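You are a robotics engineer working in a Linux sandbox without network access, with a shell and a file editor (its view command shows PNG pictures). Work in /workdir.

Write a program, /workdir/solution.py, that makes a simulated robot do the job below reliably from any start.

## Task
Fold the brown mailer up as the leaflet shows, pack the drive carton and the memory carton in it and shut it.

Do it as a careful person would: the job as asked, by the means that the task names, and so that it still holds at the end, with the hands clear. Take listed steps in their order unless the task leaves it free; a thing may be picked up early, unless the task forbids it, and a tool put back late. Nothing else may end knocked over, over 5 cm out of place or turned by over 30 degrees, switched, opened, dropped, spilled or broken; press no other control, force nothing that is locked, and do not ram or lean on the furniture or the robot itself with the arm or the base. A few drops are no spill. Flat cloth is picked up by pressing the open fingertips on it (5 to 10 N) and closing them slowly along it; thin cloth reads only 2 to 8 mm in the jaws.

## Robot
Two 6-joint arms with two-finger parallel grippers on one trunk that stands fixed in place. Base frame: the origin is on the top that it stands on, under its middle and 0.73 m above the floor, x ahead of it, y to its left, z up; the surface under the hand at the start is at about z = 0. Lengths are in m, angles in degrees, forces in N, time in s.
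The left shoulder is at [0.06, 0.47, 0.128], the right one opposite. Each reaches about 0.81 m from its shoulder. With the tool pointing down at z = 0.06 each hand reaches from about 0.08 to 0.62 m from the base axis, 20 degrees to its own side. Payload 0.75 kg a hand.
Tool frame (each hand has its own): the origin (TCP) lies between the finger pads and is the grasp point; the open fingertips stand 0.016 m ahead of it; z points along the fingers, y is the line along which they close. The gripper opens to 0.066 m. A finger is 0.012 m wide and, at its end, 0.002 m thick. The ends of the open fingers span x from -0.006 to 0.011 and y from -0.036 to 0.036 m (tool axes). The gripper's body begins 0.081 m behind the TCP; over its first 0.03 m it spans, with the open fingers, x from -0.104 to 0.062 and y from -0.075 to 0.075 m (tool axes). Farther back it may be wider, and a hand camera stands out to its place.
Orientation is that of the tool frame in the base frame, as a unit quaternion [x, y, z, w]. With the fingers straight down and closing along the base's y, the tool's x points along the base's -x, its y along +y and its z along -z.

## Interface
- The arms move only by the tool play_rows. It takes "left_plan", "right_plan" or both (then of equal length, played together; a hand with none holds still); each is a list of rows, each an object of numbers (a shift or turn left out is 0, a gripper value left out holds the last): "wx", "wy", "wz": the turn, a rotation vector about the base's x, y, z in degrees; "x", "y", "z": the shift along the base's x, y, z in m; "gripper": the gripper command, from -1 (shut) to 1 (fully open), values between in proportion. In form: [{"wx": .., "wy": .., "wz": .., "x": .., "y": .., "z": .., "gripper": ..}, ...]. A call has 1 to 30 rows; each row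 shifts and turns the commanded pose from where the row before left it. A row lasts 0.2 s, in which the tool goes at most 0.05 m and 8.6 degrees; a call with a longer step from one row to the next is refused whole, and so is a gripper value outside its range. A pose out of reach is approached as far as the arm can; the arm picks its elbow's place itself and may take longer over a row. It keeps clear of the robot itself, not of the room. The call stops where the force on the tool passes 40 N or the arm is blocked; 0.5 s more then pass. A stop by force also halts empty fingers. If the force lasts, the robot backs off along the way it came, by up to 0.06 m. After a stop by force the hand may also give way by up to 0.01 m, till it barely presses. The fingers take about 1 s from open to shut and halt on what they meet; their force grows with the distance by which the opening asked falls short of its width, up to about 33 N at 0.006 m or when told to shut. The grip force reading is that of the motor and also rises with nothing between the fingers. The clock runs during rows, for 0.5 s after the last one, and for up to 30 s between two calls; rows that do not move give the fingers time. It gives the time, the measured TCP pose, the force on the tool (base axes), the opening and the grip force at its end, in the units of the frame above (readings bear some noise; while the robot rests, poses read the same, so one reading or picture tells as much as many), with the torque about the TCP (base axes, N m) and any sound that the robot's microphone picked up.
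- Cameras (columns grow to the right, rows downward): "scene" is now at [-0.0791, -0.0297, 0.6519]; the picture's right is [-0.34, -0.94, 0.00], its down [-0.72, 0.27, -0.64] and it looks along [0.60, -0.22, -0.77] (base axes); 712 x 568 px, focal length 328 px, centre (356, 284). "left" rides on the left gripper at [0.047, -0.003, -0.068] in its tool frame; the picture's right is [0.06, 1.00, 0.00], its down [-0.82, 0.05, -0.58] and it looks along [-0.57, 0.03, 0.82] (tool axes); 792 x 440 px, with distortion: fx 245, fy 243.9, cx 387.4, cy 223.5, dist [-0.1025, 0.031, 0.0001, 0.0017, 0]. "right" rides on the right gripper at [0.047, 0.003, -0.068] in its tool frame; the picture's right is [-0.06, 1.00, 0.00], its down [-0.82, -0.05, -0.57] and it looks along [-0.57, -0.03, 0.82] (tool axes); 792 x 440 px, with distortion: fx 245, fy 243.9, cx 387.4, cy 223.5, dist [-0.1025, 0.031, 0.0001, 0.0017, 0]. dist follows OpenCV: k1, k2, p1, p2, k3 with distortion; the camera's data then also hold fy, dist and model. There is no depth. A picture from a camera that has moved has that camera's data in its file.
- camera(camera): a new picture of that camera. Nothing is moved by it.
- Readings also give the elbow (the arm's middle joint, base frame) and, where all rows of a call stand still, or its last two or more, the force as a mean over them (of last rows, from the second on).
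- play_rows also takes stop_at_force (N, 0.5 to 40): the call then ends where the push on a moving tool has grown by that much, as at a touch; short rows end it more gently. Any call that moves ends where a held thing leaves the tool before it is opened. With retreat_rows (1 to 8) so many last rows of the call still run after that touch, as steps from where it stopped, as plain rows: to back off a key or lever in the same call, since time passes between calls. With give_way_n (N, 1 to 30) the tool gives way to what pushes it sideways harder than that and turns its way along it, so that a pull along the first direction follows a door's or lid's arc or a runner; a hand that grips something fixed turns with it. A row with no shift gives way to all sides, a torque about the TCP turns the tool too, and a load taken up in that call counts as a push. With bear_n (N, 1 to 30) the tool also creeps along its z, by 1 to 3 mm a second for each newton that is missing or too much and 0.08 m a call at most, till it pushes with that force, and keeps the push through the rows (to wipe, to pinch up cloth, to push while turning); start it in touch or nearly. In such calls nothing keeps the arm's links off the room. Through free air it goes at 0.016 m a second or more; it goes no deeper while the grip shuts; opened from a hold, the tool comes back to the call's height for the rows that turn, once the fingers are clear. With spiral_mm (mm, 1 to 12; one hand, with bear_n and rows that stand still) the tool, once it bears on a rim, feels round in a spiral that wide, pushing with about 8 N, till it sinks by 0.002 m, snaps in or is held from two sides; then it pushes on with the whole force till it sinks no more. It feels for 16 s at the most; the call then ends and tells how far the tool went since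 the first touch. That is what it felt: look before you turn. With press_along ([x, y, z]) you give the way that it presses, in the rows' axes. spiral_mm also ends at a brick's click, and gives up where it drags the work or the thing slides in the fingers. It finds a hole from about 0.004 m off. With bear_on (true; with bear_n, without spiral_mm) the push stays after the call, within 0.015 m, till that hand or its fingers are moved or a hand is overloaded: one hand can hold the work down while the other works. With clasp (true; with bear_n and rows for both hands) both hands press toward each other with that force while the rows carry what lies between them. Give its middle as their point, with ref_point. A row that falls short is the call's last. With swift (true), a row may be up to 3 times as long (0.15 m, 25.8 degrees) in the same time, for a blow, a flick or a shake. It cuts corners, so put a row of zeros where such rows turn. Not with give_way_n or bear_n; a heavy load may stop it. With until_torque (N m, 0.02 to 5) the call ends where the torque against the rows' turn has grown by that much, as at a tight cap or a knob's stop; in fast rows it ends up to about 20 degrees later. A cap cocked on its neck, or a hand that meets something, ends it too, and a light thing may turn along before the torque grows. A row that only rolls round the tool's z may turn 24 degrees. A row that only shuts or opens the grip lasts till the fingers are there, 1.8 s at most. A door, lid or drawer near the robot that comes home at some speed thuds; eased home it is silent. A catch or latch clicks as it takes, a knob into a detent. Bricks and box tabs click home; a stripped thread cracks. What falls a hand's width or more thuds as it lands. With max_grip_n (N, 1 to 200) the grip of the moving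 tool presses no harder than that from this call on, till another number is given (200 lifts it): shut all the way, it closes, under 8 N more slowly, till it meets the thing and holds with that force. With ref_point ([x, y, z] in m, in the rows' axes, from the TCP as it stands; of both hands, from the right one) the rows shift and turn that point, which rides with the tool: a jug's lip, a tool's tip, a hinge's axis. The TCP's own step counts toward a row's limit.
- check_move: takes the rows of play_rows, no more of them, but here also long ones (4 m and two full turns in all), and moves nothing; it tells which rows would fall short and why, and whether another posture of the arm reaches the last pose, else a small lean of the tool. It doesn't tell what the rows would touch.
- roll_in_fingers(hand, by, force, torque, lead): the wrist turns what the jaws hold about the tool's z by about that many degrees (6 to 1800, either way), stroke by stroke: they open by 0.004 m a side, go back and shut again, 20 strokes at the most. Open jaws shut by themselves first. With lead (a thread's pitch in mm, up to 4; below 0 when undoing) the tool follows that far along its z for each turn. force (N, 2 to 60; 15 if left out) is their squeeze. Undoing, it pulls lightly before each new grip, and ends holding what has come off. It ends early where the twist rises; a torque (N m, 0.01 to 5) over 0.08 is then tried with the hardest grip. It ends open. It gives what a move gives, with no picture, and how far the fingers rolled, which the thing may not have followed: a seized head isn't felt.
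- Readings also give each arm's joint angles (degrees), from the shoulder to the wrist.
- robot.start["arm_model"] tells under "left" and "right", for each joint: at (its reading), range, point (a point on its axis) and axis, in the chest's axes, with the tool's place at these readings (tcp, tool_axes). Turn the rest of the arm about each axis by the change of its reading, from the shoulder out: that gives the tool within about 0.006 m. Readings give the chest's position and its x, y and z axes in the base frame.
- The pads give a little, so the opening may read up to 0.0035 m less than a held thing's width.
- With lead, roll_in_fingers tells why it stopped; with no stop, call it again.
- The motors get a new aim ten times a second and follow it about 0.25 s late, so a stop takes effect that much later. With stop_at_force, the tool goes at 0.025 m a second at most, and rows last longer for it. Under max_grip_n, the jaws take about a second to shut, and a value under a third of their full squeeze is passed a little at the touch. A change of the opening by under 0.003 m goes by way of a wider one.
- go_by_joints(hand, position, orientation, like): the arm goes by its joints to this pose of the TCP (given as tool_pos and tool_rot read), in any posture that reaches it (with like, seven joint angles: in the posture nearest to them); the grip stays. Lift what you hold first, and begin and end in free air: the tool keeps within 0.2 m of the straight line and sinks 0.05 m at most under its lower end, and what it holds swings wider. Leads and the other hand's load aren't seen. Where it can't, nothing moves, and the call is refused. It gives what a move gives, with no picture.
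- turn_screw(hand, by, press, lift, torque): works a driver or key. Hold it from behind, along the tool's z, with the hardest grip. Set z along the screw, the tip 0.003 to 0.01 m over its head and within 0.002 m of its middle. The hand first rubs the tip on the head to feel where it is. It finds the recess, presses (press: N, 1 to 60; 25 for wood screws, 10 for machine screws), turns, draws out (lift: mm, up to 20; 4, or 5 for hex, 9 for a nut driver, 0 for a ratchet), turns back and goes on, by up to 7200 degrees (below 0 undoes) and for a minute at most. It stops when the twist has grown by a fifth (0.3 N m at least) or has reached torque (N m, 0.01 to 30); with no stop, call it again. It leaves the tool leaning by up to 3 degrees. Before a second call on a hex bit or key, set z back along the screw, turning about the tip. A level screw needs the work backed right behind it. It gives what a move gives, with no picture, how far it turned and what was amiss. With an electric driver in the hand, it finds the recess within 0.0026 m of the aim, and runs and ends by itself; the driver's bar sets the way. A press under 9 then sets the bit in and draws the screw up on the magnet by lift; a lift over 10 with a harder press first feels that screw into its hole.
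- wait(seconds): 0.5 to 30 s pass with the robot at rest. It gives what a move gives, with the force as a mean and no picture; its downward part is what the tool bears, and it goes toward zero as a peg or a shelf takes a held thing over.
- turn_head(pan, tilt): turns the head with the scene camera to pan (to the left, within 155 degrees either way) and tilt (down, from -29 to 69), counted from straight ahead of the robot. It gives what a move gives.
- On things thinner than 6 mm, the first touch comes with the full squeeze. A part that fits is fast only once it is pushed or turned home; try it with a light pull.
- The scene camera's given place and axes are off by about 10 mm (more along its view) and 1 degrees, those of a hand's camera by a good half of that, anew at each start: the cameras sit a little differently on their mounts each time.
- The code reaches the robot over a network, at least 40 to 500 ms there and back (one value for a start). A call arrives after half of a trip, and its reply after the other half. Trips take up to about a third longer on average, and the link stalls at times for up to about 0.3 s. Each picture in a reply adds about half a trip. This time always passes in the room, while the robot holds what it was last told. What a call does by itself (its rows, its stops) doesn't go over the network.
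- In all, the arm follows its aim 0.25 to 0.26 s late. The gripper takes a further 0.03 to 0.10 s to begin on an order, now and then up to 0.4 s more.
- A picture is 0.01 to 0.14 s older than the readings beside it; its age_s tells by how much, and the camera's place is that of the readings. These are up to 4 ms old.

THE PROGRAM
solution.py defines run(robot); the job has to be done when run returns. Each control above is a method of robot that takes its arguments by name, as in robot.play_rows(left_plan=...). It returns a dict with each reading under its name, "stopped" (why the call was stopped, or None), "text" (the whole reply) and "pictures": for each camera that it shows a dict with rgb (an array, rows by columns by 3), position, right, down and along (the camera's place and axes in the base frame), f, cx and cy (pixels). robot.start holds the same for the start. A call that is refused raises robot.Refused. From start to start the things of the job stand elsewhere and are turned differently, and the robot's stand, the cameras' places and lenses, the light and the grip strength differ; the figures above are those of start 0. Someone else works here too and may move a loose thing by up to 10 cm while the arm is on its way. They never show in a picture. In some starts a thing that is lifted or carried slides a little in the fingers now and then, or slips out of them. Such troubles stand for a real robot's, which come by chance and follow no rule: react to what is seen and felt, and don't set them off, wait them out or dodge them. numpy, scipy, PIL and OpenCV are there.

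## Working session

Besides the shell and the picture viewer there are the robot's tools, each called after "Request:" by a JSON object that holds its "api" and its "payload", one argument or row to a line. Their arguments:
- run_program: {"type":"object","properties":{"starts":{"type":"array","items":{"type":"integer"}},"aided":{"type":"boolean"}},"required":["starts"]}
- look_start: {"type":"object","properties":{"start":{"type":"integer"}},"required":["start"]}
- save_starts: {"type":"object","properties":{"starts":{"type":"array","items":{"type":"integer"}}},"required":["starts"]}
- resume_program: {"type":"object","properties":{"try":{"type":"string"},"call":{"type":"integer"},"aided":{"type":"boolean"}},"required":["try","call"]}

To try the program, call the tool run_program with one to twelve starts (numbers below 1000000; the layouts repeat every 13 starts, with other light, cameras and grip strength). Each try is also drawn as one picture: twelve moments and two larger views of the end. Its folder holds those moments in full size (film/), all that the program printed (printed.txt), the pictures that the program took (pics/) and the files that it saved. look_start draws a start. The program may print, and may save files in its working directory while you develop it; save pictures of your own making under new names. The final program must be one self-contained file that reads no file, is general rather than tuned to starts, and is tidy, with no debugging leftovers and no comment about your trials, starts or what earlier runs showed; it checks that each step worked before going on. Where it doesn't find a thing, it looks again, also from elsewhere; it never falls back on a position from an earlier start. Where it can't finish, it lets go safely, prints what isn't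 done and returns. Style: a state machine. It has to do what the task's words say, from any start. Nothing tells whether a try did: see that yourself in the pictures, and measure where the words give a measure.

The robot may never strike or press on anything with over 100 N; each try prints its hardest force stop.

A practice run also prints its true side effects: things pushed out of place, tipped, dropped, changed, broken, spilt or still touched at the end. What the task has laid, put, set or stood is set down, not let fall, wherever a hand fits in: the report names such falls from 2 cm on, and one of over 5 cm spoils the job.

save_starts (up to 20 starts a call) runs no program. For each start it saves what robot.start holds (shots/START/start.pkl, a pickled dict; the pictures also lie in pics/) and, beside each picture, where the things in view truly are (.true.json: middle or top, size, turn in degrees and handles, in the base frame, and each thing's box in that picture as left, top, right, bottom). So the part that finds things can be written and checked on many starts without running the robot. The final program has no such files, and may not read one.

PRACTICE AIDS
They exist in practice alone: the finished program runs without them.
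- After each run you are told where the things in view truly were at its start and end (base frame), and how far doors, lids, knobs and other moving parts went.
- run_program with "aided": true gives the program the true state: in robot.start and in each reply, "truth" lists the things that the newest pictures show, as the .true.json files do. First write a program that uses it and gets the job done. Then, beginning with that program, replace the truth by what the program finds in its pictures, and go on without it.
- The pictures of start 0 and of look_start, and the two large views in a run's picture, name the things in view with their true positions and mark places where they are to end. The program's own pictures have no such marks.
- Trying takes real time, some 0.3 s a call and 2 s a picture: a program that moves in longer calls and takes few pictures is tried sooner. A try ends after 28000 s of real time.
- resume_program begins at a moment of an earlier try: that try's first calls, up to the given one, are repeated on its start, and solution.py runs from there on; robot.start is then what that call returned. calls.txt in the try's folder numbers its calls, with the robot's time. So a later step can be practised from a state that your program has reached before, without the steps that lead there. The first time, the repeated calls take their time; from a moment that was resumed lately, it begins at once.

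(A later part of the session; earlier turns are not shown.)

```bash
cd /workdir; sed -n 1,420p src/job.py
```

```text
# ---------------------------------------------------------------- the job
# Places are in mm here. They are written for the left side of the box and mirrored for the right.

HAND = {1: "left", -1: "right"}
MIRROR = np.diag([1.0, -1, 1, 1])
Carton = namedtuple("Carton", "hue length width height x y")    # x, y: where in the box the hand is to leave it
CARTONS = {"drive carton": Carton(108, 104, 54, 18, -10, 30), "memory carton": Carton(65, 88, 46, 17, 3, -35)}
EAR = ("front ear", 1)                                          # the ear by which the blank is first gripped
DOWN = pointing(0, 90)
PLACE = {"x": 6, "y": 6, "yaw": 2}                              # how far a mailer on the table may be off
HELD = {"x": 7, "y": 6, "yaw": 3, "tilt": 3, "lift": 1.5, "roll": 1, "front": 3, "back": 4, "lid": 1.5}
TIPPED = {**HELD, "x": 18, "tilt": 9, "lift": 3, "front": 9, "back": 9}
LID_STATES = ("fold_wings", "turn_box", "grip_flap", "tuck_flap", "press_lid")


def placed(position, rotation, point=TIP):
    """The pose of a hand that has a point of its own at the position."""
    return pose(np.asarray(position, float) / 1000 - rotation @ point, rotation)


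def mirrored(frame, side):
    return frame if side > 0 else MIRROR @ frame @ MIRROR


def fingertip(which, opening=OPEN):
    return TIP + [0, which * (opening / 2 + 0.001), 0]


def backed(tool, distance):
    return tool @ pose((0, 0, -distance / 1000))


def spot(panel, angles, point):
    """Where a point of the flat blank gets to when the creases are folded."""
    return apply(folded(panel, angles), np.asarray(point, float) / 1000) * 1000


def apart(a, b):
    """How far, at the most, the corners of two box frames lie from each other."""
    corners = np.array([(0.06, 0.1, 0), (-0.06, -0.1, 0), (0.06, -0.1, 0)])
    return np.linalg.norm(apply(a, corners) - apply(b, corners), axis=1).max() * 1000


def require(condition, problem):
    if not condition:
        raise Failed(problem)


class Job:
    """A state machine: each state is a method that checks its own work and names the next state."""

    def __init__(self, robot):
        self.rig = Rig(robot)
        self.arms = self.rig.arms
        self.eyes = Eyes(self.rig)
        self.shape = {"x": 280, "y": 40, "yaw": 0}      # what is known of the mailer
        self.side = -1                                  # the side that is being built
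        self.holder = None                              # the hand that holds the mailer
        self.ground = 0                                 # the height at which the left fingertip feels the table
        self.load = None                                # where the carton in the right hand was picked up
        self.clicks = Counter()                         # of the tabs, by side
        self.failures = Counter()
        self.failed = None
        self.to_do = ["front wall", "back wall", "right wall", "left wall", *CARTONS, "lid wings", "tuck flap", "lid"]

    def run(self, state="survey"):
        while state != "done":
            state = self.step(state)
        print("Not done: " + ", ".join(self.to_do) if self.to_do else "The mailer is folded, packed and shut.")

    def step(self, state):
        try:
            return getattr(self, state)()
        except (Failed, self.rig.robot.Refused) as failure:
            print(f"{state}: {failure}")
            if state == "give_up":
                return "done"
            if state != "recover":
                self.failed = state
            self.failures[self.failed] += 1
            return "recover" if self.failures[self.failed] < 5 else "give_up"

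    def done(self, part):
        if part in self.to_do:
            self.to_do.remove(part)

    # ------------------------------------------------------------ tools of the states

    @property
    def box(self):
        return box_of(self.shape)

    def at(self, side, position, rotation, point=TIP):
        return self.box @ mirrored(placed(position, rotation, point), side)

    def over(self, side, position, heading, dip, point=TIP):
        """Like at, but heading and dip count from the table, however the box is tipped."""
        tipped = (turn(Z, -self.shape["yaw"]) @ self.box)[:3, :3]
        return self.at(side, position, mirrored(pose(rotation=tipped), side)[:3, :3].T @ pointing(heading, dip), point)

    @staticmethod
    def parked(side):
        return mirrored(placed((285, 285, 190), pointing(-40, 80)), side)

    def park(self, *sides):
        self.rig.move({HAND[side]: self.parked(side) for side in sides}, speed=0.2)

    def withdraw(self, side):
        """A hand lets go of the mailer, backs off and parks."""
        hand = HAND[side]
        arm = self.arms[hand]
        if 0.001 < arm.opening < 0.036:
            self.rig.move({}, grip={hand: 0.036}, hold=3, max_grip_n=200)
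        away = backed(arm.tool, 70 * (arm.tool[2, 3] < 0.18))
        self.rig.move({hand: [away, pose(max(0.18 - away[2, 3], 0) * Z) @ away]}, speed=0.08, free=False)
        self.park(side)

    def doubts(self, shape):
        """How badly a shape goes with the table under it and with the hand that holds it."""
        frames = frames_of(shape)
        heights = np.einsum("nj,nj->n", frames[PIECE_PANEL, 2, :3], PIECE_MIDDLE) + frames[PIECE_PANEL, 2, 3]
        misfits = [min(heights.min() - 0.0005, 0) / 0.003]
        if self.holder:
            grasp = self.grasp_of(shape)
            misfits += [*(apply(grasp, TIP) - apply(self.grasp, TIP)) / [0.005, 0.005, 0.004], *(grasp - self.grasp)[:3, 1] / 0.09]
        return np.array(misfits)

    def look(self, spread, expect=None, hands=(), scan=None):
        """Brings what is known of the mailer up to date; tells how far it lay from where it was thought to."""
        views = [self.eyes.view(name) for name in ("scene", *hands)]
        guess = {**self.shape, **(expect or {})}
        fits = [fit_shape(views, guess, spread, self.doubts)]
        if not self.holder and agreement(views, fits[0][0]) < 0.7:
            fits += [fit_shape(views, other, {**spread, **PLACE}, self.doubts) for other in hunt_shape(views[:1], guess, 120, 30)]
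        shape = max(fits, key=lambda fit: fit[1])[0]
        if scan:
            shape = max(({**shape, **dict(zip(scan, angles))} for angles in product(*scan.values())),
                        key=lambda other: evidence(views[-1:], other, 2) - sum(abs(other[name] - guess.get(name, 0)) for name in scan) / 10)
            shape = fit_shape(views, shape, {**spread, **dict.fromkeys(scan, 3)}, self.doubts)[0]
        self.fit = agreement(views, shape)
        require(self.fit > 0.45, "the mailer is not seen")
        self.shape, self.views = shape, views
        self.feel_front()
        return apart(box_of(guess), self.box)

    def feel_front(self):
        """The jaws that hold the front wall tell its angle better than a picture."""
        if self.holder and self.held_panel == "front":
            x, _, z = self.arms[self.holder].tool[:3, 1] @ self.box[:3, :3]
            self.shape["front"] = np.degrees(np.arctan2(z, x) + np.pi / 2) % 180

    def approach(self, paths, spread=PLACE, **options):
        """Brings hands to their places by the mailer and makes sure that it still lies there."""
        self.rig.place(paths(), **{"tolerance": 0.003, **options})
        shifted = self.look(spread)
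        require(shifted < 20, "the mailer has been moved")
        if shifted > 2:
            self.rig.place({hand: path[-1] if isinstance(path, list) else path for hand, path in paths().items()}, tolerance=0.003)

    def hold(self, side, panel):
        """Notes that a hand holds a panel."""
        self.holder, self.held_panel, self.sink = HAND[side], panel, 0
        arm = self.arms[self.holder]
        if self.rig.miss(self.holder, arm.goal) > 0.007:
            self.rig.move({self.holder: arm.tool}, speed=0.05, free=False)
        self.feel_front()
        self.grasp = self.grasp_of(self.shape)

    def grasp_of(self, shape):
        """The holder's pose on the panel that it holds."""
        return np.linalg.inv(box_of(shape) @ folded(self.held_panel, shape)) @ self.arms[self.holder].tool

    def carry(self, speed=0.1, sink=None, **goal):
        """The holder leads the mailer into another posture, aiming so many mm (sink) into the table."""
        def panel(posture):
            return box_of(posture) @ folded(self.held_panel, posture)

        start = {name: self.shape.get(name, 0) for name in ("x", "y", "yaw", "tilt", "roll", "lift", "front")}
        start["lift"] -= max(self.sink, 0)
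        self.sink = self.sink if sink is None else sink
        goal = {**start, "roll": 0, "lift": -self.sink, **goal}
        grasp = np.linalg.inv(panel(start)) @ self.arms[self.holder].goal
        path = [panel({name: start[name] + share * (goal[name] - start[name]) for name in start}) @ grasp
                for share in np.linspace(0, 1, 5)[1:]]
        self.rig.move({self.holder: path}, speed, free=False, hold=2)
        require(self.arms[self.holder].opening > 0.001, "the mailer has slipped out")
        self.shape.update(goal, lift=max(goal["lift"], 0))

    def lean(self, force=15):
        """The holder presses the tipped mailer down, so that the table keeps it from sliding."""
        for _ in range(4):
            lack = force - self.arms[self.holder].force[2]
            if lack > 2 and self.sink < 22:
                self.carry(0.03, sink=self.sink + min(lack, 7))

    def tip(self, **goal):
        """Brings the mailer, lying on its back wall, to a tilt and its front wall to an angle."""
        for _ in range(5):
            self.carry(0.05, **goal)
            self.lean()
            self.look(TIPPED, {"back": goal["tilt"]} if self.side < 0 else {})
            if all(abs(self.shape[name] - goal[name]) < {"tilt": 3, "front": 2}[name] for name in goal):
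                return
        raise Failed("the mailer does not lie on its back wall")

    # ------------------------------------------------------------ states

    def survey(self):
        """Finds the blank, and from its pictures the errors of the cameras and the joints."""
        self.rig.settle()
        self.rig.move({HAND[side]: self.parked(side) for side in HAND}, speed=0.2, grip=dict.fromkeys(HANDS, OPEN))
        for pan, tilt in ((0, 60), (0, 50), (-20, 58), (20, 58)):
            self.rig.call("turn_head", pan=pan, tilt=tilt)
            scene = self.eyes.view("scene")
            blank = hunt_shape([scene], {"x": 280, "y": 40, "yaw": 0}, 180, 66)[0]
            scene.camera = self.eyes.register(scene, blank)
            if agreement([scene], blank) > 0.7:
                break
        else:
            raise Failed("the flat mailer is not found")
        views = [scene]
        for position, bearing in (((250, 150, 150), (-60, 55, -80)), ((320, 100, 100), (-10, 90, -70)),
                                  ((370, 230, 140), (-130, 55, -80)), ((360, 220, 140), (-90, 45, 30)),
                                  ((170, 90, 150), (-80, 55, 40)), ((245, 165, 110), (-30, 55, 100))):
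            self.rig.move({HAND[side]: mirrored(placed(position, pointing(*bearing)), side) for side in HAND}, speed=0.2, hold=1)
            views += [self.eyes.view(hand) for hand in HANDS]
        self.park(1, -1)
        self.shape = self.eyes.calibrate(views, blank)
        require(np.median([agreement([view], self.shape) for view in views]) > 0.6, "the pictures of the blank disagree")
        return "align"

    def align(self):
        """Slides the blank under two fingertips to where both arms work best."""
        goal = {"x": 255, "y": 65, "yaw": 15}

        def tip(side, shape, height):
            return box_of(shape) @ placed((0, side * 140, height), pointing(-side * 70 - 0.7 * shape["yaw"], 78))

        def pressing(side, shape):
            reach = np.linalg.norm((tip(side, shape, 0)[:3, 3] - self.arms[HAND[side]].points[0])[:2])
            return tip(side, shape, card[side] - 100 * reach ** 3)      # an arm is the softer the farther it reaches

        card = dict.fromkeys(HAND, 4.5)
        self.look(PLACE)
        for _ in range(7):
            off = {name: goal[name] - self.shape[name] for name in goal}
            if max(abs(off["x"]), abs(off["y"]), 2.5 * abs(off["yaw"])) < 12:
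                self.rig.move({HAND[side]: tip(side, self.shape, 110) for side in HAND})
                return "grip_front" if self.shape.get("front", 0) > 25 else "raise_front" if self.shape.get(EAR, 0) > 17 else "lift_ear"
            self.approach(lambda: {HAND[side]: tip(side, self.shape, 25) for side in HAND}, grip=dict.fromkeys(HANDS, 0))
            way = [{name: self.shape[name] + share * (off[name] + np.clip(0.3 * off[name], -6, 6)) for name in goal}
                   for share in np.linspace(0, 1, 4)]
            self.rig.move({HAND[side]: pressing(side, way[0]) for side in HAND}, speed=0.03)
            card = {side: apply(self.arms[hand].tool, TIP)[2] * 1000 for side, hand in HAND.items()}
            self.rig.move({HAND[side]: [pressing(side, shape) for shape in way[1:]] + [tip(side, way[-1], 25)] for side in HAND},
                          speed=0.05, free=False)
            self.look({"x": 12, "y": 12, "yaw": 4}, goal)
        raise Failed("the blank does not slide")

    def lift_ear(self):
        """The right hand pins the blank; a left fingertip bears on the edge of the front ear and raises it."""
        lower, pin, rod = fingertip(1), pointing(90, 55, 90), pointing(-149, 66, -90)
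        edge, outward = np.array([112.0, 137, 0]), np.array([*cos_sin(31), 0])
        self.rig.move({"right": self.at(1, (-40, -60, 60), pin), "left": self.at(1, (90, 170, 80), pointing(-120, 75, -45))},
                      grip={"left": OPEN, "right": 0})
        self.rig.move({"right": self.at(1, (-35, 40, 30), pin), "left": self.at(1, edge + 12 * outward + 50 * Z, rod, lower)})
        for _ in range(5):
            self.approach(lambda: {"right": self.at(1, (-33, 50, 20), pin), "left": self.at(1, edge + 10 * outward + 12 * Z, rod, lower)})
            radial = (apply(self.box, edge / 1000) - self.arms["left"].points[0]) * [1, 1, 0] @ self.box[:3, :3]
            radial /= np.linalg.norm(radial)
            push = -24 * (outward - 0.6 * (outward @ radial) * radial)
            self.rig.move({"right": self.at(1, (-33, 45, -15), pin), "left": self.at(1, edge + 10 * outward - 8 * Z, rod, lower)}, speed=0.04)
            self.ground = apply(self.arms["left"].tool, lower)[2] * 1000
            self.rig.move({"left": self.at(1, edge + push + (self.ground - 5.5) * Z, rod, lower)}, speed=0.04, free=False)
            self.rig.move({"left": [self.at(1, spot(EAR, {EAR: angle, "front": angle / 4}, edge) + share * push, rod, lower)
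                                    for angle, share in ((0, 0.6), (15, 0.6), (30, 0.7), (46, 0.9))]}, speed=0.03, free=False)
            self.rig.move({"left": self.at(1, edge + 20 * outward + 35 * Z, rod, lower), "right": self.at(1, (-33, 45, 20), pin)},
                          speed=0.06, free=False)
            self.look({**PLACE, "front": 1}, {EAR: 28}, hands=["left"], scan={EAR: range(0, 50, 3)})
            if self.shape[EAR] > 17:
                return "raise_front"
        raise Failed("the front ear does not come off the table")

    def raise_front(self):
        """The left hand slips a finger under the raised ear, grips it and creases the front wall by it."""
        lower, pin = fingertip(1), pointing(90, 55, 90)
        grasp = placed((88, 105, HALF), pointing(-120, 0, -90))
        scoop = (folded(EAR, {EAR: 58}) @ grasp)[:3, :3]

        def by_ear(front):
            return self.box @ folded(EAR, {EAR: min(80, 58 + 0.4 * front), "front": front}) @ grasp

        self.approach(lambda: {"left": self.at(1, (112, 165, 30), scoop, lower), "right": self.at(1, (0, -15, 30), pin)},
                      grip={"left": OPEN, "right": 0}, tolerance=0.006)
        self.rig.place({"left": self.at(1, (105, 160, self.ground + 6), scoop, lower), "right": self.at(1, (0, -15, 20), pin)}, tolerance=0.003)
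        self.rig.move({"right": self.at(1, (0, -20, -15), pin)}, speed=0.05)
        self.rig.move({"left": [self.at(1, (x, y, self.ground + z), scoop, lower) for x, y, z in ((98, 135, 5), (87, 102, 8))]}, speed=0.05)
        self.rig.move({"left": by_ear(0)}, speed=0.015, grip={"left": [0.012]}, free=False, hold=1)
        self.rig.move({}, grip={"left": 0}, hold=4)
        require(self.arms["left"].opening > 0.001, "the front ear is not gripped")
        self.rig.move({"left": [by_ear(front) for front in (15, 30, 45, 60, 72, 85)]}, speed=0.06, free=False, hold=3)
        self.rig.move({"left": by_ear(55)}, speed=0.06, free=False)
        self.rig.move({}, grip={"left": 0.03}, hold=3)
        self.rig.move({"left": backed(by_ear(55), 70)}, speed=0.08, free=False)
        self.rig.move({"right": self.at(1, (0, -25, 40), pin)}, speed=0.06, free=False)
        self.rig.move({"right": self.at(1, (-40, -190, 130), pointing(40, 70)), "left": self.at(1, (80, 130, 120), pointing(-90, 85))})
        self.look({**PLACE, "front": 6, EAR: 6}, {"front": 44, EAR: 46}, scan={"front": range(0, 70, 4)})
        require(self.shape["front"] > 25, "the front wall does not stay up")
        self.done("front wall")
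        return "grip_front"

    def grip_front(self):
        """The left hand takes the front wall upright between its jaws; it holds the mailer by it from now on."""
        def astride(front, depth=0):
            return self.box @ folded("front", {"front": front}) @ placed((75 + depth, 45, HALF), turn(Y, 90)[:3, :3] @ pointing(-90, 63))

        slope = np.clip(self.shape["front"] + 8, 50, 90)
        self.approach(lambda: {"left": [backed(astride(slope, 10), 90), backed(astride(slope, 10), 62)]}, grip={"left": 0.05})
        self.rig.move({"left": astride(slope, 10)}, speed=0.06)
        self.rig.move({"left": astride(slope)}, speed=0.02, grip={"left": 0.012}, hold=2)
        self.rig.move({}, grip={"left": 0}, hold=4)
        require(0.001 < self.arms["left"].opening < 0.004, "the front wall is not gripped")
        self.rig.move({"left": [astride(front) for front in np.linspace(slope, 90, 4)[1:]]}, speed=0.06, free=False, hold=2)
        self.look({**PLACE, "front": 1}, {"front": 90})
        self.hold(1, "front")
        return "raise_back"

    def raise_back(self):
        """The right hand pins the back wall while the left tips the floor up and over against it."""
        pin = pointing(-30, 50, -30)
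        self.carry(x=360, y=60, yaw=4)
        self.look(HELD)
        flat = dict(self.shape)
        self.rig.place({"right": [self.at(-1, (-114, 130, 90), pin), self.at(-1, (-114, 80, 20), pin)]}, grip={"right": 0}, tolerance=0.003)
        self.rig.move({"right": self.at(-1, (-112, 82, -12), pin)}, speed=0.04)
        self.carry(tilt=50, front=50)
        self.carry(tilt=95, front=30, sink=8)
        self.lean()
        self.rig.move({"right": [box_of(flat) @ mirrored(placed(position, pin), -1)
                                 for position in ((-118, 84, 10), (-170, 140, 20), (-150, 230, 90))]}, speed=0.08, free=False)
        self.carry(tilt=120)
        self.carry(tilt=60, front=50, sink=0, x=375)
        self.carry(tilt=0, front=90)
        self.carry(x=299, yaw=0)
        self.look({**HELD, "back": 3}, {"back": 53}, scan={"back": range(0, 80, 2)})
        require(self.shape["back"] > 34, "the back wall does not stay up")
        self.done("back wall")
        return "fold_ears"

    def fold_ears(self):
        """The free hand pushes the two ears of its side far round, so that they stay about square."""
        side = self.side
        ears = [("back ear", side), ("front ear", side)][::side]
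        for _ in range(3):
            for ear in dropwhile(lambda ear: self.shape.get(ear, 0) > 66, ears):
                self.push_ear(ear[0])
            self.rig.move({HAND[side]: self.at(side, (0, 205, 75), pointing(-90, 80))}, grip={HAND[side]: OPEN}, hold=2)
            self.look(HELD, dict.fromkeys(ears, 78), hands=[HAND[side]])
            for ear in ears:
                self.shape[ear] = max(range(0, 140, 4), key=lambda angle: brown_cover(self.views[1], {**self.shape, ear: angle}, ear))
            if min(self.shape[ear] for ear in ears) > 66:
                self.rig.move({HAND[side]: self.at(side, (40, 250, 120), pointing(-90, 70))}, grip={HAND[side]: 0})
                return "lay_back"
        raise Failed(f"the ears on the {HAND[side]} do not stay folded")

    def push_ear(self, name):
        side, hand = self.side, HAND[self.side]
        wall, way = ("front", 1) if name == "front ear" else ("back", -1)

        def tip(angle):
            return spot((name, 1), {wall: self.shape[wall], (name, 1): angle}, (way * 96, 133, -3))

        def finger(angle):
            swing = 25 * np.clip(angle / 90, 0, 1) * (self.shape["back"] > 70)
            return pointing(-90, 45, -90) if way > 0 else pointing(-100 - swing, 42, -90)

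        behind = tip(-25) + 14 * min(way, 0) * X
        self.rig.place({hand: [self.at(side, behind + (0, 45, 20), finger(0)), self.at(side, behind + 3 * Z, finger(0))]},
                       tolerance=0.004, grip={hand: 0})
        self.rig.place({hand: [self.at(side, tip(angle), finger(angle)) for angle in (0, 30, 60, 90, 120, 155)]}, speed=0.08, tolerance=0.004)
        self.rig.move({hand: [self.at(side, tip(100), finger(100)), self.at(side, (way * 25, 170, 50), finger(0))]}, speed=0.1, free=False)

    def lay_back(self):
        """Tips the mailer onto its back wall, short of square: the ears then stand clear of the side wall's crease."""
        if self.side < 0:
            self.carry(tilt=45, front=70, sink=-8, x=390, y=60, yaw=3)
            self.carry(tilt=88, front=78, sink=-10, x=410)
            self.carry(0.05, sink=6)
            self.look(TIPPED, {"back": 88})
            require(self.shape["tilt"] > 70, "the mailer does not tip onto its back wall")
            self.lean()
            self.tip(tilt=80, front=80)
        else:
            self.carry(tilt=86, sink=4, x=399, y=0, yaw=0)
            self.look(HELD)
        return "roll_inner" if self.shape.get(("outer", self.side), 0) > 30 else "raise_side"

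    def raise_side(self):
        """A fingertip sweeps the side wall up against the ears."""
        side = self.side
        hand = HAND[side]

        def behind(angle, reach):
            cos, sin = cos_sin(angle)
            return 37, 98 + reach * cos + 6 * sin, HALF + reach * sin - 6 * cos

        self.rig.place({hand: [self.over(side, (100, 220, 40), -100, 60), self.over(side, (100, 260, -30), -115, 60),
                               self.over(side, (35, 200, -25), -115, 60)]}, grip={hand: 0}, tolerance=0.004)
        self.rig.move({hand: [self.over(side, behind(angle, reach), heading, dip) for angle, reach, heading, dip in (
            (0, 100, -115, 60), (20, 100, -115, 60), (40, 100, -115, 60), (60, 95, -105, 50), (88, 85, -105, 50))]}, speed=0.06, free=False)
        self.rig.move({hand: self.over(side, (35, 175, 70), -100, 55)})
        self.look({**HELD, ("outer", side): 6}, {("outer", side): 52, ("front ear", side): 87, ("back ear", side): 87},
                  scan={("outer", side): range(0, 90, 4)})
        require(self.shape["outer", side] > 30, f"the {hand} side wall does not stay up")
        return "roll_inner"

    def span(self, outer, inner, x=-5, dip=22):
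        """The pose and opening that put the working hand's fingertips at two (y, z) places in the box."""
```

```bash
cd /workdir; sed -n 420,900p src/job.py
```

```text
        """The pose and opening that put the working hand's fingertips at two (y, z) places in the box."""
        gap = np.subtract(outer, inner)
        opening = (np.hypot(*gap) - 2) / 1000
        return self.over(self.side, (x, *inner), np.degrees(np.arctan2(gap[1], gap[0])), dip, fingertip(-1, opening)), opening

    def stroke(self, spans, exact=False, **options):
        hand = HAND[self.side]
        poses, openings = map(list, zip(*spans))
        if exact:
            self.rig.place({hand: poses}, grip={hand: openings}, **options)
        else:
            self.rig.move({hand: poses}, grip={hand: openings}, free=False, **options)

    def roll_inner(self):
        """One finger keeps the outer wall upright while the other rolls the inner wall over and down to its slots."""
        side = self.side
        hand, outer, top, inner = HAND[side], ("outer", side), ("top", side), ("inner", side)
        spread = {**HELD, outer: 3, top: 8, inner: 8}
        clicks = self.rig.clicks
        self.stroke([(self.over(side, position, heading, dip), 0.05) for position, heading, dip in (
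            ((35, 205, 45), -95, 62), ((40, 235, 25), -65, 78), ((35, 260, 25), -10, 68), ((10, 265, 30), -3, 42), ((-2, 245, 25), -28, 28))]
                    + [self.span((212, 26), (172, 58), dip=30)], exact=True, tolerance=0.003)
        to_come = 91 - self.shape["tilt"]       # each degree of tilt brings the wall a millimetre along the fingers
        self.stroke([self.span((174, 39), (135, 72), dip=27), self.span((139, 45 + to_come), (102, 81 + to_come))], speed=0.06)
        self.shape.update({outer: 89, top: 4, inner: 3, ("front ear", side): 90, ("back ear", side): 90})
        self.tip(tilt=90, **({"front": 85} if side < 0 else {}))
        self.stroke([self.span((122, 48), (85, 84)), self.span((102, 50), (64, 85)), self.span((100, 46), (54, 72))], speed=0.04)
        self.look(spread, {top: 60, inner: 13})
        self.stroke([self.span((100, 38), (54, 56)), self.span((100, 25), (63, 35), -12, 26)], speed=0.04)
        self.look(spread, {top: 80, inner: 40})
        self.stroke([self.span((101, 12), (76, 12), -18, 28)], exact=True, speed=0.04, tolerance=0.002)
        self.stroke([self.span((101, 22), (84, 22), -18, 28), self.span((101, 32), (88.5, 32), -18, 28)], speed=0.015)
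        self.look(spread, {outer: 90, top: 78, inner: 100})
        if self.rig.clicks < clicks + 2:
            self.seat_tabs()
        self.clicks[side] += self.rig.clicks - clicks
        self.shape.update({outer: 90, top: 80, inner: 100})
        return "hand_over" if side < 0 else "leave_wall"

    def seat_tabs(self):
        """Squeezes the double wall, then leans on it with a light grip: its foot swings over the slots."""
        hand = HAND[self.side]
        self.rig.move({}, grip={hand: 0}, hold=5)
        self.rig.move({}, grip={hand: 0}, hold=5, max_grip_n=10)
        upright, pivot = self.arms[hand].tool, apply(self.box, (0, self.side * 0.094, 0.045))
        self.rig.move({hand: [turn(self.side * self.box[:3, 0], angle, pivot) @ upright for angle in (5, 10, 15, 19)]},
                      speed=0.02, hold=2, free=False)
        self.rig.move({hand: upright}, grip={hand: 0.02}, hold=3, free=False, max_grip_n=200)

    def hand_over(self):
        """The right hand takes the finished right wall, and stands the mailer up for its left side."""
        self.rig.place({"right": self.over(-1, (-10, 94.5, 14), 0, 30)}, grip={"right": 0.024}, speed=0.06)
        self.rig.move({}, grip={"right": 0}, hold=5)
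        require(0.006 < self.arms["right"].opening < 0.012, "the right wall is not double")
        self.rig.move({}, grip={"left": 0.05}, hold=3)
        self.rig.move({"left": backed(self.arms["left"].tool, 80)}, speed=0.08)
        self.rig.move({"left": [self.over(1, (80, 130, 100), -30, 50), self.parked(1)]})
        self.holder = None
        self.look(HELD)
        self.hold(-1, "floor")
        self.carry(tilt=0, sink=2, x=309, y=0, yaw=0)
        self.look(HELD)
        self.done("right wall")
        self.side = 1
        return "fold_ears"

    def take_wall(self):
        """The right hand takes the finished right wall from above, and brings the box back to the middle."""
        grip = lambda: self.at(-1, (-10, 94.5, 14), pointing(0, 120))
        self.approach(lambda: {"right": [backed(grip(), 150), backed(grip(), 80)]}, grip={"right": 0.045})
        self.rig.place({"right": grip()}, speed=0.06, tolerance=0.003)
        self.rig.move({}, grip={"right": 0}, hold=5)
        require(0.006 < self.arms["right"].opening < 0.012, "the right wall is not gripped")
        self.look(HELD)
        self.hold(-1, "floor")
        if "left wall" not in self.to_do:
            return "set_down"
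        self.carry(tilt=0, sink=2, x=309, y=0, yaw=0)
        self.look(HELD)
        return "fold_ears"

    def leave_wall(self):
        """The left hand backs off the finished left wall."""
        self.rig.move({}, grip={"left": 0.055}, hold=2)
        self.look(HELD)
        self.rig.move({"left": [self.over(1, (-5, 95, 35), -5, 28), self.over(1, (15, 95, 90), -5, 30)]}, speed=0.08)
        self.rig.move({"left": [self.over(1, (25, 150, 95), -20, 40), self.over(1, (60, 230, 60), -50, 65)]}, speed=0.1)
        self.look(HELD, scan={("outer", 1): (52, 90), ("top", 1): (40, 80), ("inner", 1): (60, 100)})
        require(self.shape["outer", 1] > 75, "the left wall springs open")
        self.done("left wall")
        return "set_down"

    def set_down(self):
        """Stands the folded box on the table and lets go of it."""
        self.carry(tilt=0, sink=3, x=262, y=0, yaw=0)
        self.rig.move({}, grip={"right": 0.055}, hold=3)
        self.rig.move({"right": backed(self.arms["right"].tool, 80)}, speed=0.08)
        self.rig.move({"right": self.at(-1, (60, 200, 150), pointing(-60, 75))})
        self.holder = None
        self.look({"x": 10, "y": 8, "yaw": 3, "back": 2, "front": 1}, {"lift": 0, "roll": 0, "tilt": 0, "back": 85, "front": 84, "lid": 0})
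        return "press_tabs"

    def press_tabs(self):
        """Presses down each side wall whose tabs have not been heard to click."""
        for side, hand in HAND.items():
            for x in (30, 15):
                if self.clicks[side] >= 2:
                    break
                clicks, finger = self.rig.clicks, pointing(-90, 80)
                self.approach(lambda: {hand: [self.at(side, (60, 170, 130), finger), self.at(side, (x, 93, 110), finger),
                                              self.at(side, (x, 93, 76), finger)]}, grip={hand: 0}, tolerance=0.0015)
                self.rig.move({hand: self.at(side, (x, 93, 50), finger)}, speed=0.03, hold=2)
                self.rig.move({hand: [self.at(side, (x, 93, 100), finger), self.at(side, (60, 200, 150), finger)]}, speed=0.08, free=False)
                self.clicks[side] += self.rig.clicks - clicks
            require(self.clicks[side] >= 2, f"the tabs of the {hand} wall do not click")
        return "fetch"

    @staticmethod
    def locate(carton, view):
        place = find_carton(view, carton, 0.004)
        return None if place is None else place @ turn(Z, 180 * (abs((yaw_of(place) - 30 + 180) % 360 - 180) > 90))

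    def search(self, name):
        """Looks for a carton from the head, then from the right hand at one lookout after another."""
        place = self.locate(CARTONS[name], self.eyes.view("scene"))
        for position, heading in (((260, -330, 190), 0), ((290, -20, 170), 0), ((230, -200, 200), 80), ((400, -330, 170), 30)):
            if place is None:
                self.rig.move({"right": placed(position, pointing(heading, 100))}, hold=1)
                place = self.locate(CARTONS[name], self.eyes.view("right"))
        require(place is not None, f"the {name} is not found")
        return place

    def in_box(self, carton, view):
        """Whether all that a view shows of a carton lies within the box, and leaves room for the tuck flap."""
        pixels = carton_pixels(view, carton)
        if not len(pixels):
            return False
        spots = (view.on_level(pixels, 0.021) - self.box[:2, 3]) @ self.box[:2, :2] * 1000
        front = 50 + 2 * max(self.failures["stow"] - 1, 0)
        return (np.abs(spots) < [68, 97]).all(1).mean() > 0.97 and np.percentile(spots[:, 0], 99.5) < front

    def over_carton(self, place, height):
        """The right hand's pose over the next carton. Near the arm's own base it leans and shifts away from that."""
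        x, y, _ = apply(np.linalg.inv(place), self.arms["right"].points[0]) * 1000
        share = np.sign(y) * np.clip((145 + 42 * abs(y) / np.hypot(x, y) - np.hypot(x, y)) / 25, 0, 1)
        room = (OPEN * 1000 - CARTONS[self.to_do[0]].width) / 2 - 4
        return place @ placed((15, -share * room, height), turn(X, 15 * share)[:3, :3] @ DOWN)

    def fetch(self):
        """The right hand picks the next carton up."""
        self.park(1, -1)
        self.look({**PLACE, "back": 2})
        if apart(self.box, on_table(0.255, 0, 0)) > 45:
            return "take_wall"
        name = self.to_do[0]
        if name not in CARTONS:
            return "fold_wings"
        carton, place = CARTONS[name], self.search(name)
        for height in (130, 70, 70, 70):
            self.rig.place({"right": self.over_carton(place, height)}, grip={"right": OPEN}, tolerance=0.003)
            view = self.eyes.view("right")
            if self.in_box(carton, view):
                self.done(name)
                self.withdraw(-1)
                return "fetch"
            before, place = place, self.locate(carton, view)
            require(place is not None, f"the {name} has been moved")
            if height < 100 and apart(before, place) < 12:
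                break
        self.rig.place({"right": self.over_carton(place, 34)})
        self.rig.move({"right": self.over_carton(place, 6)}, speed=0.03)
        require(self.rig.miss("right", self.over_carton(place, 6)) < 0.008, f"a finger has met the {name}")
        self.rig.move({}, grip={"right": 0}, hold=5)
        self.load = place
        require(self.is_loaded(), f"the {name} is not gripped")
        self.rig.move({"right": self.over_carton(place, 120)})
        return "stow"

    def is_loaded(self):
        return self.load is not None and abs(self.arms["right"].opening * 1000 + 2 - CARTONS[self.to_do[0]].width) < 4

    def stow(self):
        """The right hand sets the carton down against the back wall, out of the flap's way, and sees that it lies there."""
        name = self.to_do[0]
        carton = CARTONS[name]
        inside = lambda x, z: self.at(1, (x, carton.y, z), DOWN)
        self.rig.move({"right": self.at(1, (40, -150, 125), pointing(25, 90))})
        require(self.is_loaded(), f"the {name} has slipped out")
        self.approach(lambda: {"right": [inside(30, 100), inside(15, 82)]}, tolerance=0.0015)
        require(self.is_loaded(), f"the {name} has slipped out")
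        self.rig.move({"right": inside(15, 40)}, speed=0.05)
        self.rig.place({"right": inside(14, 17)}, speed=0.05)
        self.rig.move({"right": [inside(carton.x + 4, 16), inside(carton.x, 8)]}, speed=0.03)
        self.rig.move({}, grip={"right": carton.width / 1000 + 0.006}, hold=4)
        self.load = None
        self.rig.move({"right": [inside(carton.x + 6, 45), inside(30, 110)]}, speed=0.08, hold=1)
        self.look(PLACE)
        packed = self.in_box(carton, self.eyes.view("right"))
        self.rig.move({"right": self.at(-1, (40, 170, 150), pointing(-30, 80))})
        require(packed, f"the {name} does not lie in the box")
        self.done(name)
        return "fetch"

    def put_back(self):
        """Sets the carton in the right hand down where it was picked up."""
        self.rig.move({"right": pose(0.08 * Z) @ self.arms["right"].tool}, speed=0.08)
        self.rig.move({"right": self.over_carton(self.load, 120)})
        self.rig.place({"right": self.over_carton(self.load, 8)}, speed=0.06, tolerance=0.003)
        self.rig.move({}, grip={"right": OPEN}, hold=4)
        self.load = None

    def on_wing(self, side, wing, lid, back, reach=31):
        cos, sin = cos_sin(10)
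        grasp = placed((-197, 86.8 + reach, HALF), np.array([[sin, 0, cos], [cos, 0, -sin], [0, 1, 0]]))
        return self.box @ mirrored(folded(("wing", 1), {"back": back, "lid": lid, ("wing", 1): wing}) @ grasp, side)

    def fold_wings(self):
        """Each hand grips a wing of the lid and folds it; together they lead the wings into the box."""
        def astride(side, reach=31):
            return self.on_wing(side, self.shape.get(("wing", side), 0), self.shape["lid"], self.shape["back"], reach)

        self.look({**PLACE, "back": 2, "lid": 1})
        self.approach(lambda: {HAND[side]: [backed(astride(side, 60), 110), backed(astride(side), 45)] for side in HAND},
                      grip=dict.fromkeys(HANDS, 0.04))
        self.rig.place({HAND[side]: astride(side) for side in HAND}, speed=0.08, tolerance=0.003)
        self.rig.move({}, grip=dict.fromkeys(HANDS, 0), hold=5)
        require(min(arm.opening for arm in self.arms.values()) > 0.001, "the lid's wings are not gripped")
        self.shape.update(x=232, y=0, yaw=0)
        self.rig.move({HAND[side]: [self.on_wing(side, max(wing, self.shape.get(("wing", side), 0)), 0, 84) for wing in (0, 25, 50, 72, 94)]
                       for side in HAND}, speed=0.08, free=False, hold=1)
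        self.rig.move({HAND[side]: [self.on_wing(side, wing, lid, 88) for wing, lid in ((94, 20), (93, 35), (91, 50))]
                       for side in HAND}, speed=0.06, free=False, hold=1)
        self.look({**PLACE, "back": 1, "lid": 4}, {"back": 87, "lid": 52, ("wing", 1): 88, ("wing", -1): 88})
        require(self.shape["lid"] > 42, "the wings do not go into the box")
        self.done("lid wings")
        return "turn_box"

    def leave_lid(self, side):
        hand = HAND[side]
        self.rig.move({}, grip={hand: 0.036}, hold=3)
        behind = backed(self.arms[hand].goal, 38)
        self.rig.move({hand: behind}, speed=0.06, free=False)
        self.rig.move({hand: pose(side * 0.07 * self.box[:3, 1]) @ behind})

    def turn_box(self):
        """The right hand keeps its wing, and turns the box by it so that the left one can reach the flap."""
        self.leave_lid(1)
        self.hold(-1, "floor")
        self.carry(0.06, x=245, y=5, yaw=-22)
        self.rig.move({"left": self.at(1, (40, 190, 170), pointing(-130, 35))})
        self.look({"x": 10, "y": 10, "yaw": 5, "back": 1, "lid": 3})
        return "grip_flap"

    def on_lid(self, lid, gap):
        return self.at(-1, spot("lid", {"back": 89, "lid": lid}, (-157, 0, -gap)), pointing(-70, 55))

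    def on_flap(self, flap, lid, twist=0):
        """The left hand's grip on the flap's end, turned by so many degrees more than the flap."""
        cos, sin = cos_sin(28)
        grip = np.array([-275, 73, HALF])
        grasp = turn(Y, twist, grip / 1000) @ placed(grip, np.array([[cos, 0, -sin], [-sin, 0, -cos], [0, 1, 0]]))
        return self.box @ folded("flap", {"back": 89, "lid": lid, "flap": flap}) @ grasp

    def grip_flap(self):
        """The left hand grips the end of the tuck flap, and holds the lid by it, half open."""
        flap, lid = self.shape.get("flap", 0), self.shape["lid"] + self.shape["back"] - 89
        self.rig.place({"left": [pose(gap * self.box[:3, 1]) @ self.on_flap(flap, lid) for gap in (0.08, 0.03)]},
                       grip={"left": 0.05 if lid < 60 else 0.032}, tolerance=0.003)
        self.rig.place({"left": self.on_flap(flap, lid)}, speed=0.08)
        self.rig.move({}, grip={"left": 0}, hold=5)
        require(self.arms["left"].opening > 0.001, "the tuck flap is not gripped")
        if self.holder:
            self.leave_lid(-1)
            self.holder = None
        self.shape.update(x=245, y=5, yaw=-20)
        self.rig.move({"left": self.on_flap(flap, 48)}, speed=0.05)
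        self.look({**PLACE, "back": 1, "lid": 2}, {"back": 87, "lid": 50})
        return "tuck_flap"

    def tuck_flap(self):
        """With a right fingertip behind the foot of the box, the left hand bends the flap under the lid and lowers it
        behind the front wall. It pushes back as it does: the back wall then leans outward, which widens the gap."""
        stop, push = pointing(-5, 63), pose(-0.008 * self.box[:3, 0])
        self.rig.place({"right": [self.at(-1, (-30, 170, 140), pointing(-50, 75)), self.at(-1, (-82, 80, 85), pointing(-30, 78)),
                                  self.at(-1, (-80, -20, 50), pointing(-12, 68)), self.at(-1, (-76, -58, 22), stop),
                                  self.at(-1, (-67, -58, 12), stop)]}, grip={"right": 0}, tolerance=0.002)
        self.rig.move({"left": [self.on_flap(flap, 48, flap / 12) for flap in (20, 40, 60, 80) if flap > self.shape.get("flap", 0)]
                       + [push @ self.on_flap(104, 48, 9)]}, speed=0.08, hold=1)
        self.rig.move({"left": [push @ self.on_flap(104, lid, 9) for lid in (54, 61, 68)]}, speed=0.03, free=False)
        self.rig.move({"right": [self.at(-1, (-78, -50, 40), stop), self.at(-1, (-72, -30, 95), pointing(-30, 65)), self.on_lid(68, 20)]})
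        self.rig.move({"right": self.on_lid(68, -4)}, speed=0.04)
        self.rig.move({"left": self.on_flap(94, 68), "right": self.on_lid(72, -5)}, speed=0.03, free=False, grip={"left": 0.01}, hold=3)
        self.rig.move({"left": backed(self.on_flap(94, 68), 45)}, speed=0.05, free=False)
        self.rig.move({"right": self.on_lid(79, -6)}, speed=0.03, free=False, hold=1)
        self.look_at_lid(back=88, lid=74, flap=94)
        require(self.is_tucked(), "the tuck flap is not behind the front wall")
        self.done("tuck flap")
        return "press_lid"

    def look_at_lid(self, **expect):
        """Looks at the lid and its flap from the side, with the left hand."""
        self.rig.move({"left": self.at(1, (95, 135, 135), pointing(-100, 45))}, grip={"left": OPEN}, hold=1)
        self.look({**PLACE, "yaw": 5, "back": 1, "lid": 4}, expect, hands=["left"], scan={"lid": range(0, 99, 4), "flap": range(0, 105, 6)})

    def is_tucked(self):
        """Outside the box the flap would spring back much farther."""
        return self.shape["flap"] > 70 and self.shape["back"] + self.shape["lid"] > 151

    def press_lid(self):
        """A fingertip presses the lid home."""
        press = pointing(-100, 40)
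        self.rig.place({"left": [self.at(1, (70, 150, 135), press), self.at(1, (40, 60, 125), press)]}, grip={"left": 0}, tolerance=0.004)
        self.rig.move({"left": self.at(1, (42, 60, 56), press)}, speed=0.04, hold=3)
        self.rig.move({"left": self.at(1, (42, 60, 100), press), "right": pose(0.04 * Z) @ self.arms["right"].tool}, speed=0.05, free=False)
        self.rig.move({"left": self.at(1, (70, 150, 135), press), "right": self.parked(-1)})
        self.look_at_lid(back=86, lid=93, flap=86)
        require(self.is_tucked() and self.shape["back"] + self.shape["lid"] > 174, "the lid does not stay shut")
        self.park(1)
        self.done("tuck flap")
        self.done("lid")
        return "done"

    def clear_hands(self):
        """Takes away the hands that do not hold the mailer."""
        if self.holder and self.arms[self.holder].opening < 0.001:
            self.holder = None
        if self.is_loaded():
            self.put_back()
        self.load = None
        for side, hand in HAND.items():
            if hand != self.holder:
                if self.failed in LID_STATES and 0.001 < self.arms[hand].opening < 0.02:
                    self.leave_lid(side)
                self.withdraw(side)

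    def recover(self):
        """Clears the hands, looks afresh, and picks the state to go on from."""
        self.clear_hands()
        if self.failed == "survey":
            return "survey"
        if self.failed in LID_STATES:
            self.look_at_lid()
            if self.shape["lid"] > 30:
                return "press_lid" if self.is_tucked() else "grip_flap"
            self.look(PLACE, scan={("wing", side): range(0, 95, 6) for side in HAND})
            return "fold_wings" if max(self.shape["wing", side] for side in HAND) > 20 else "fetch"
        if self.holder:
            if self.failed in ("roll_inner", "hand_over", "leave_wall"):
                self.shape.update({("outer", self.side): 52, ("top", self.side): 40, ("inner", self.side): 50})
            self.look(TIPPED)
            if self.failed in ("lay_back", "raise_side", "roll_inner", "hand_over", "leave_wall"):
                return "lay_back"
            if self.failed == "set_down":
                return "set_down"
            self.carry(tilt=0, front=90, sink=0, x=299, y=60 * (self.side < 0), yaw=0)
            self.look({**HELD, "back": 6})
            return "fold_ears" if self.shape.get("back", 0) > 30 else "raise_back"
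        if "right wall" in self.to_do:
            self.look({**PLACE, "front": 6, EAR: 6}, {"tilt": 0, "lift": 0, "roll": 0}, scan={"front": range(0, 70, 4), EAR: range(0, 60, 4)})
            return "align"
        self.look({**PLACE, "lid": 5})
        return "take_wall" if "left wall" in self.to_do else "press_tabs"

    def give_up(self):
        """Sets down what the hands hold, and takes them away."""
        self.clear_hands()
        if self.holder:
            self.carry(tilt=0, sink=0, x=280)
            self.holder = None
            self.clear_hands()
        return "done"
```

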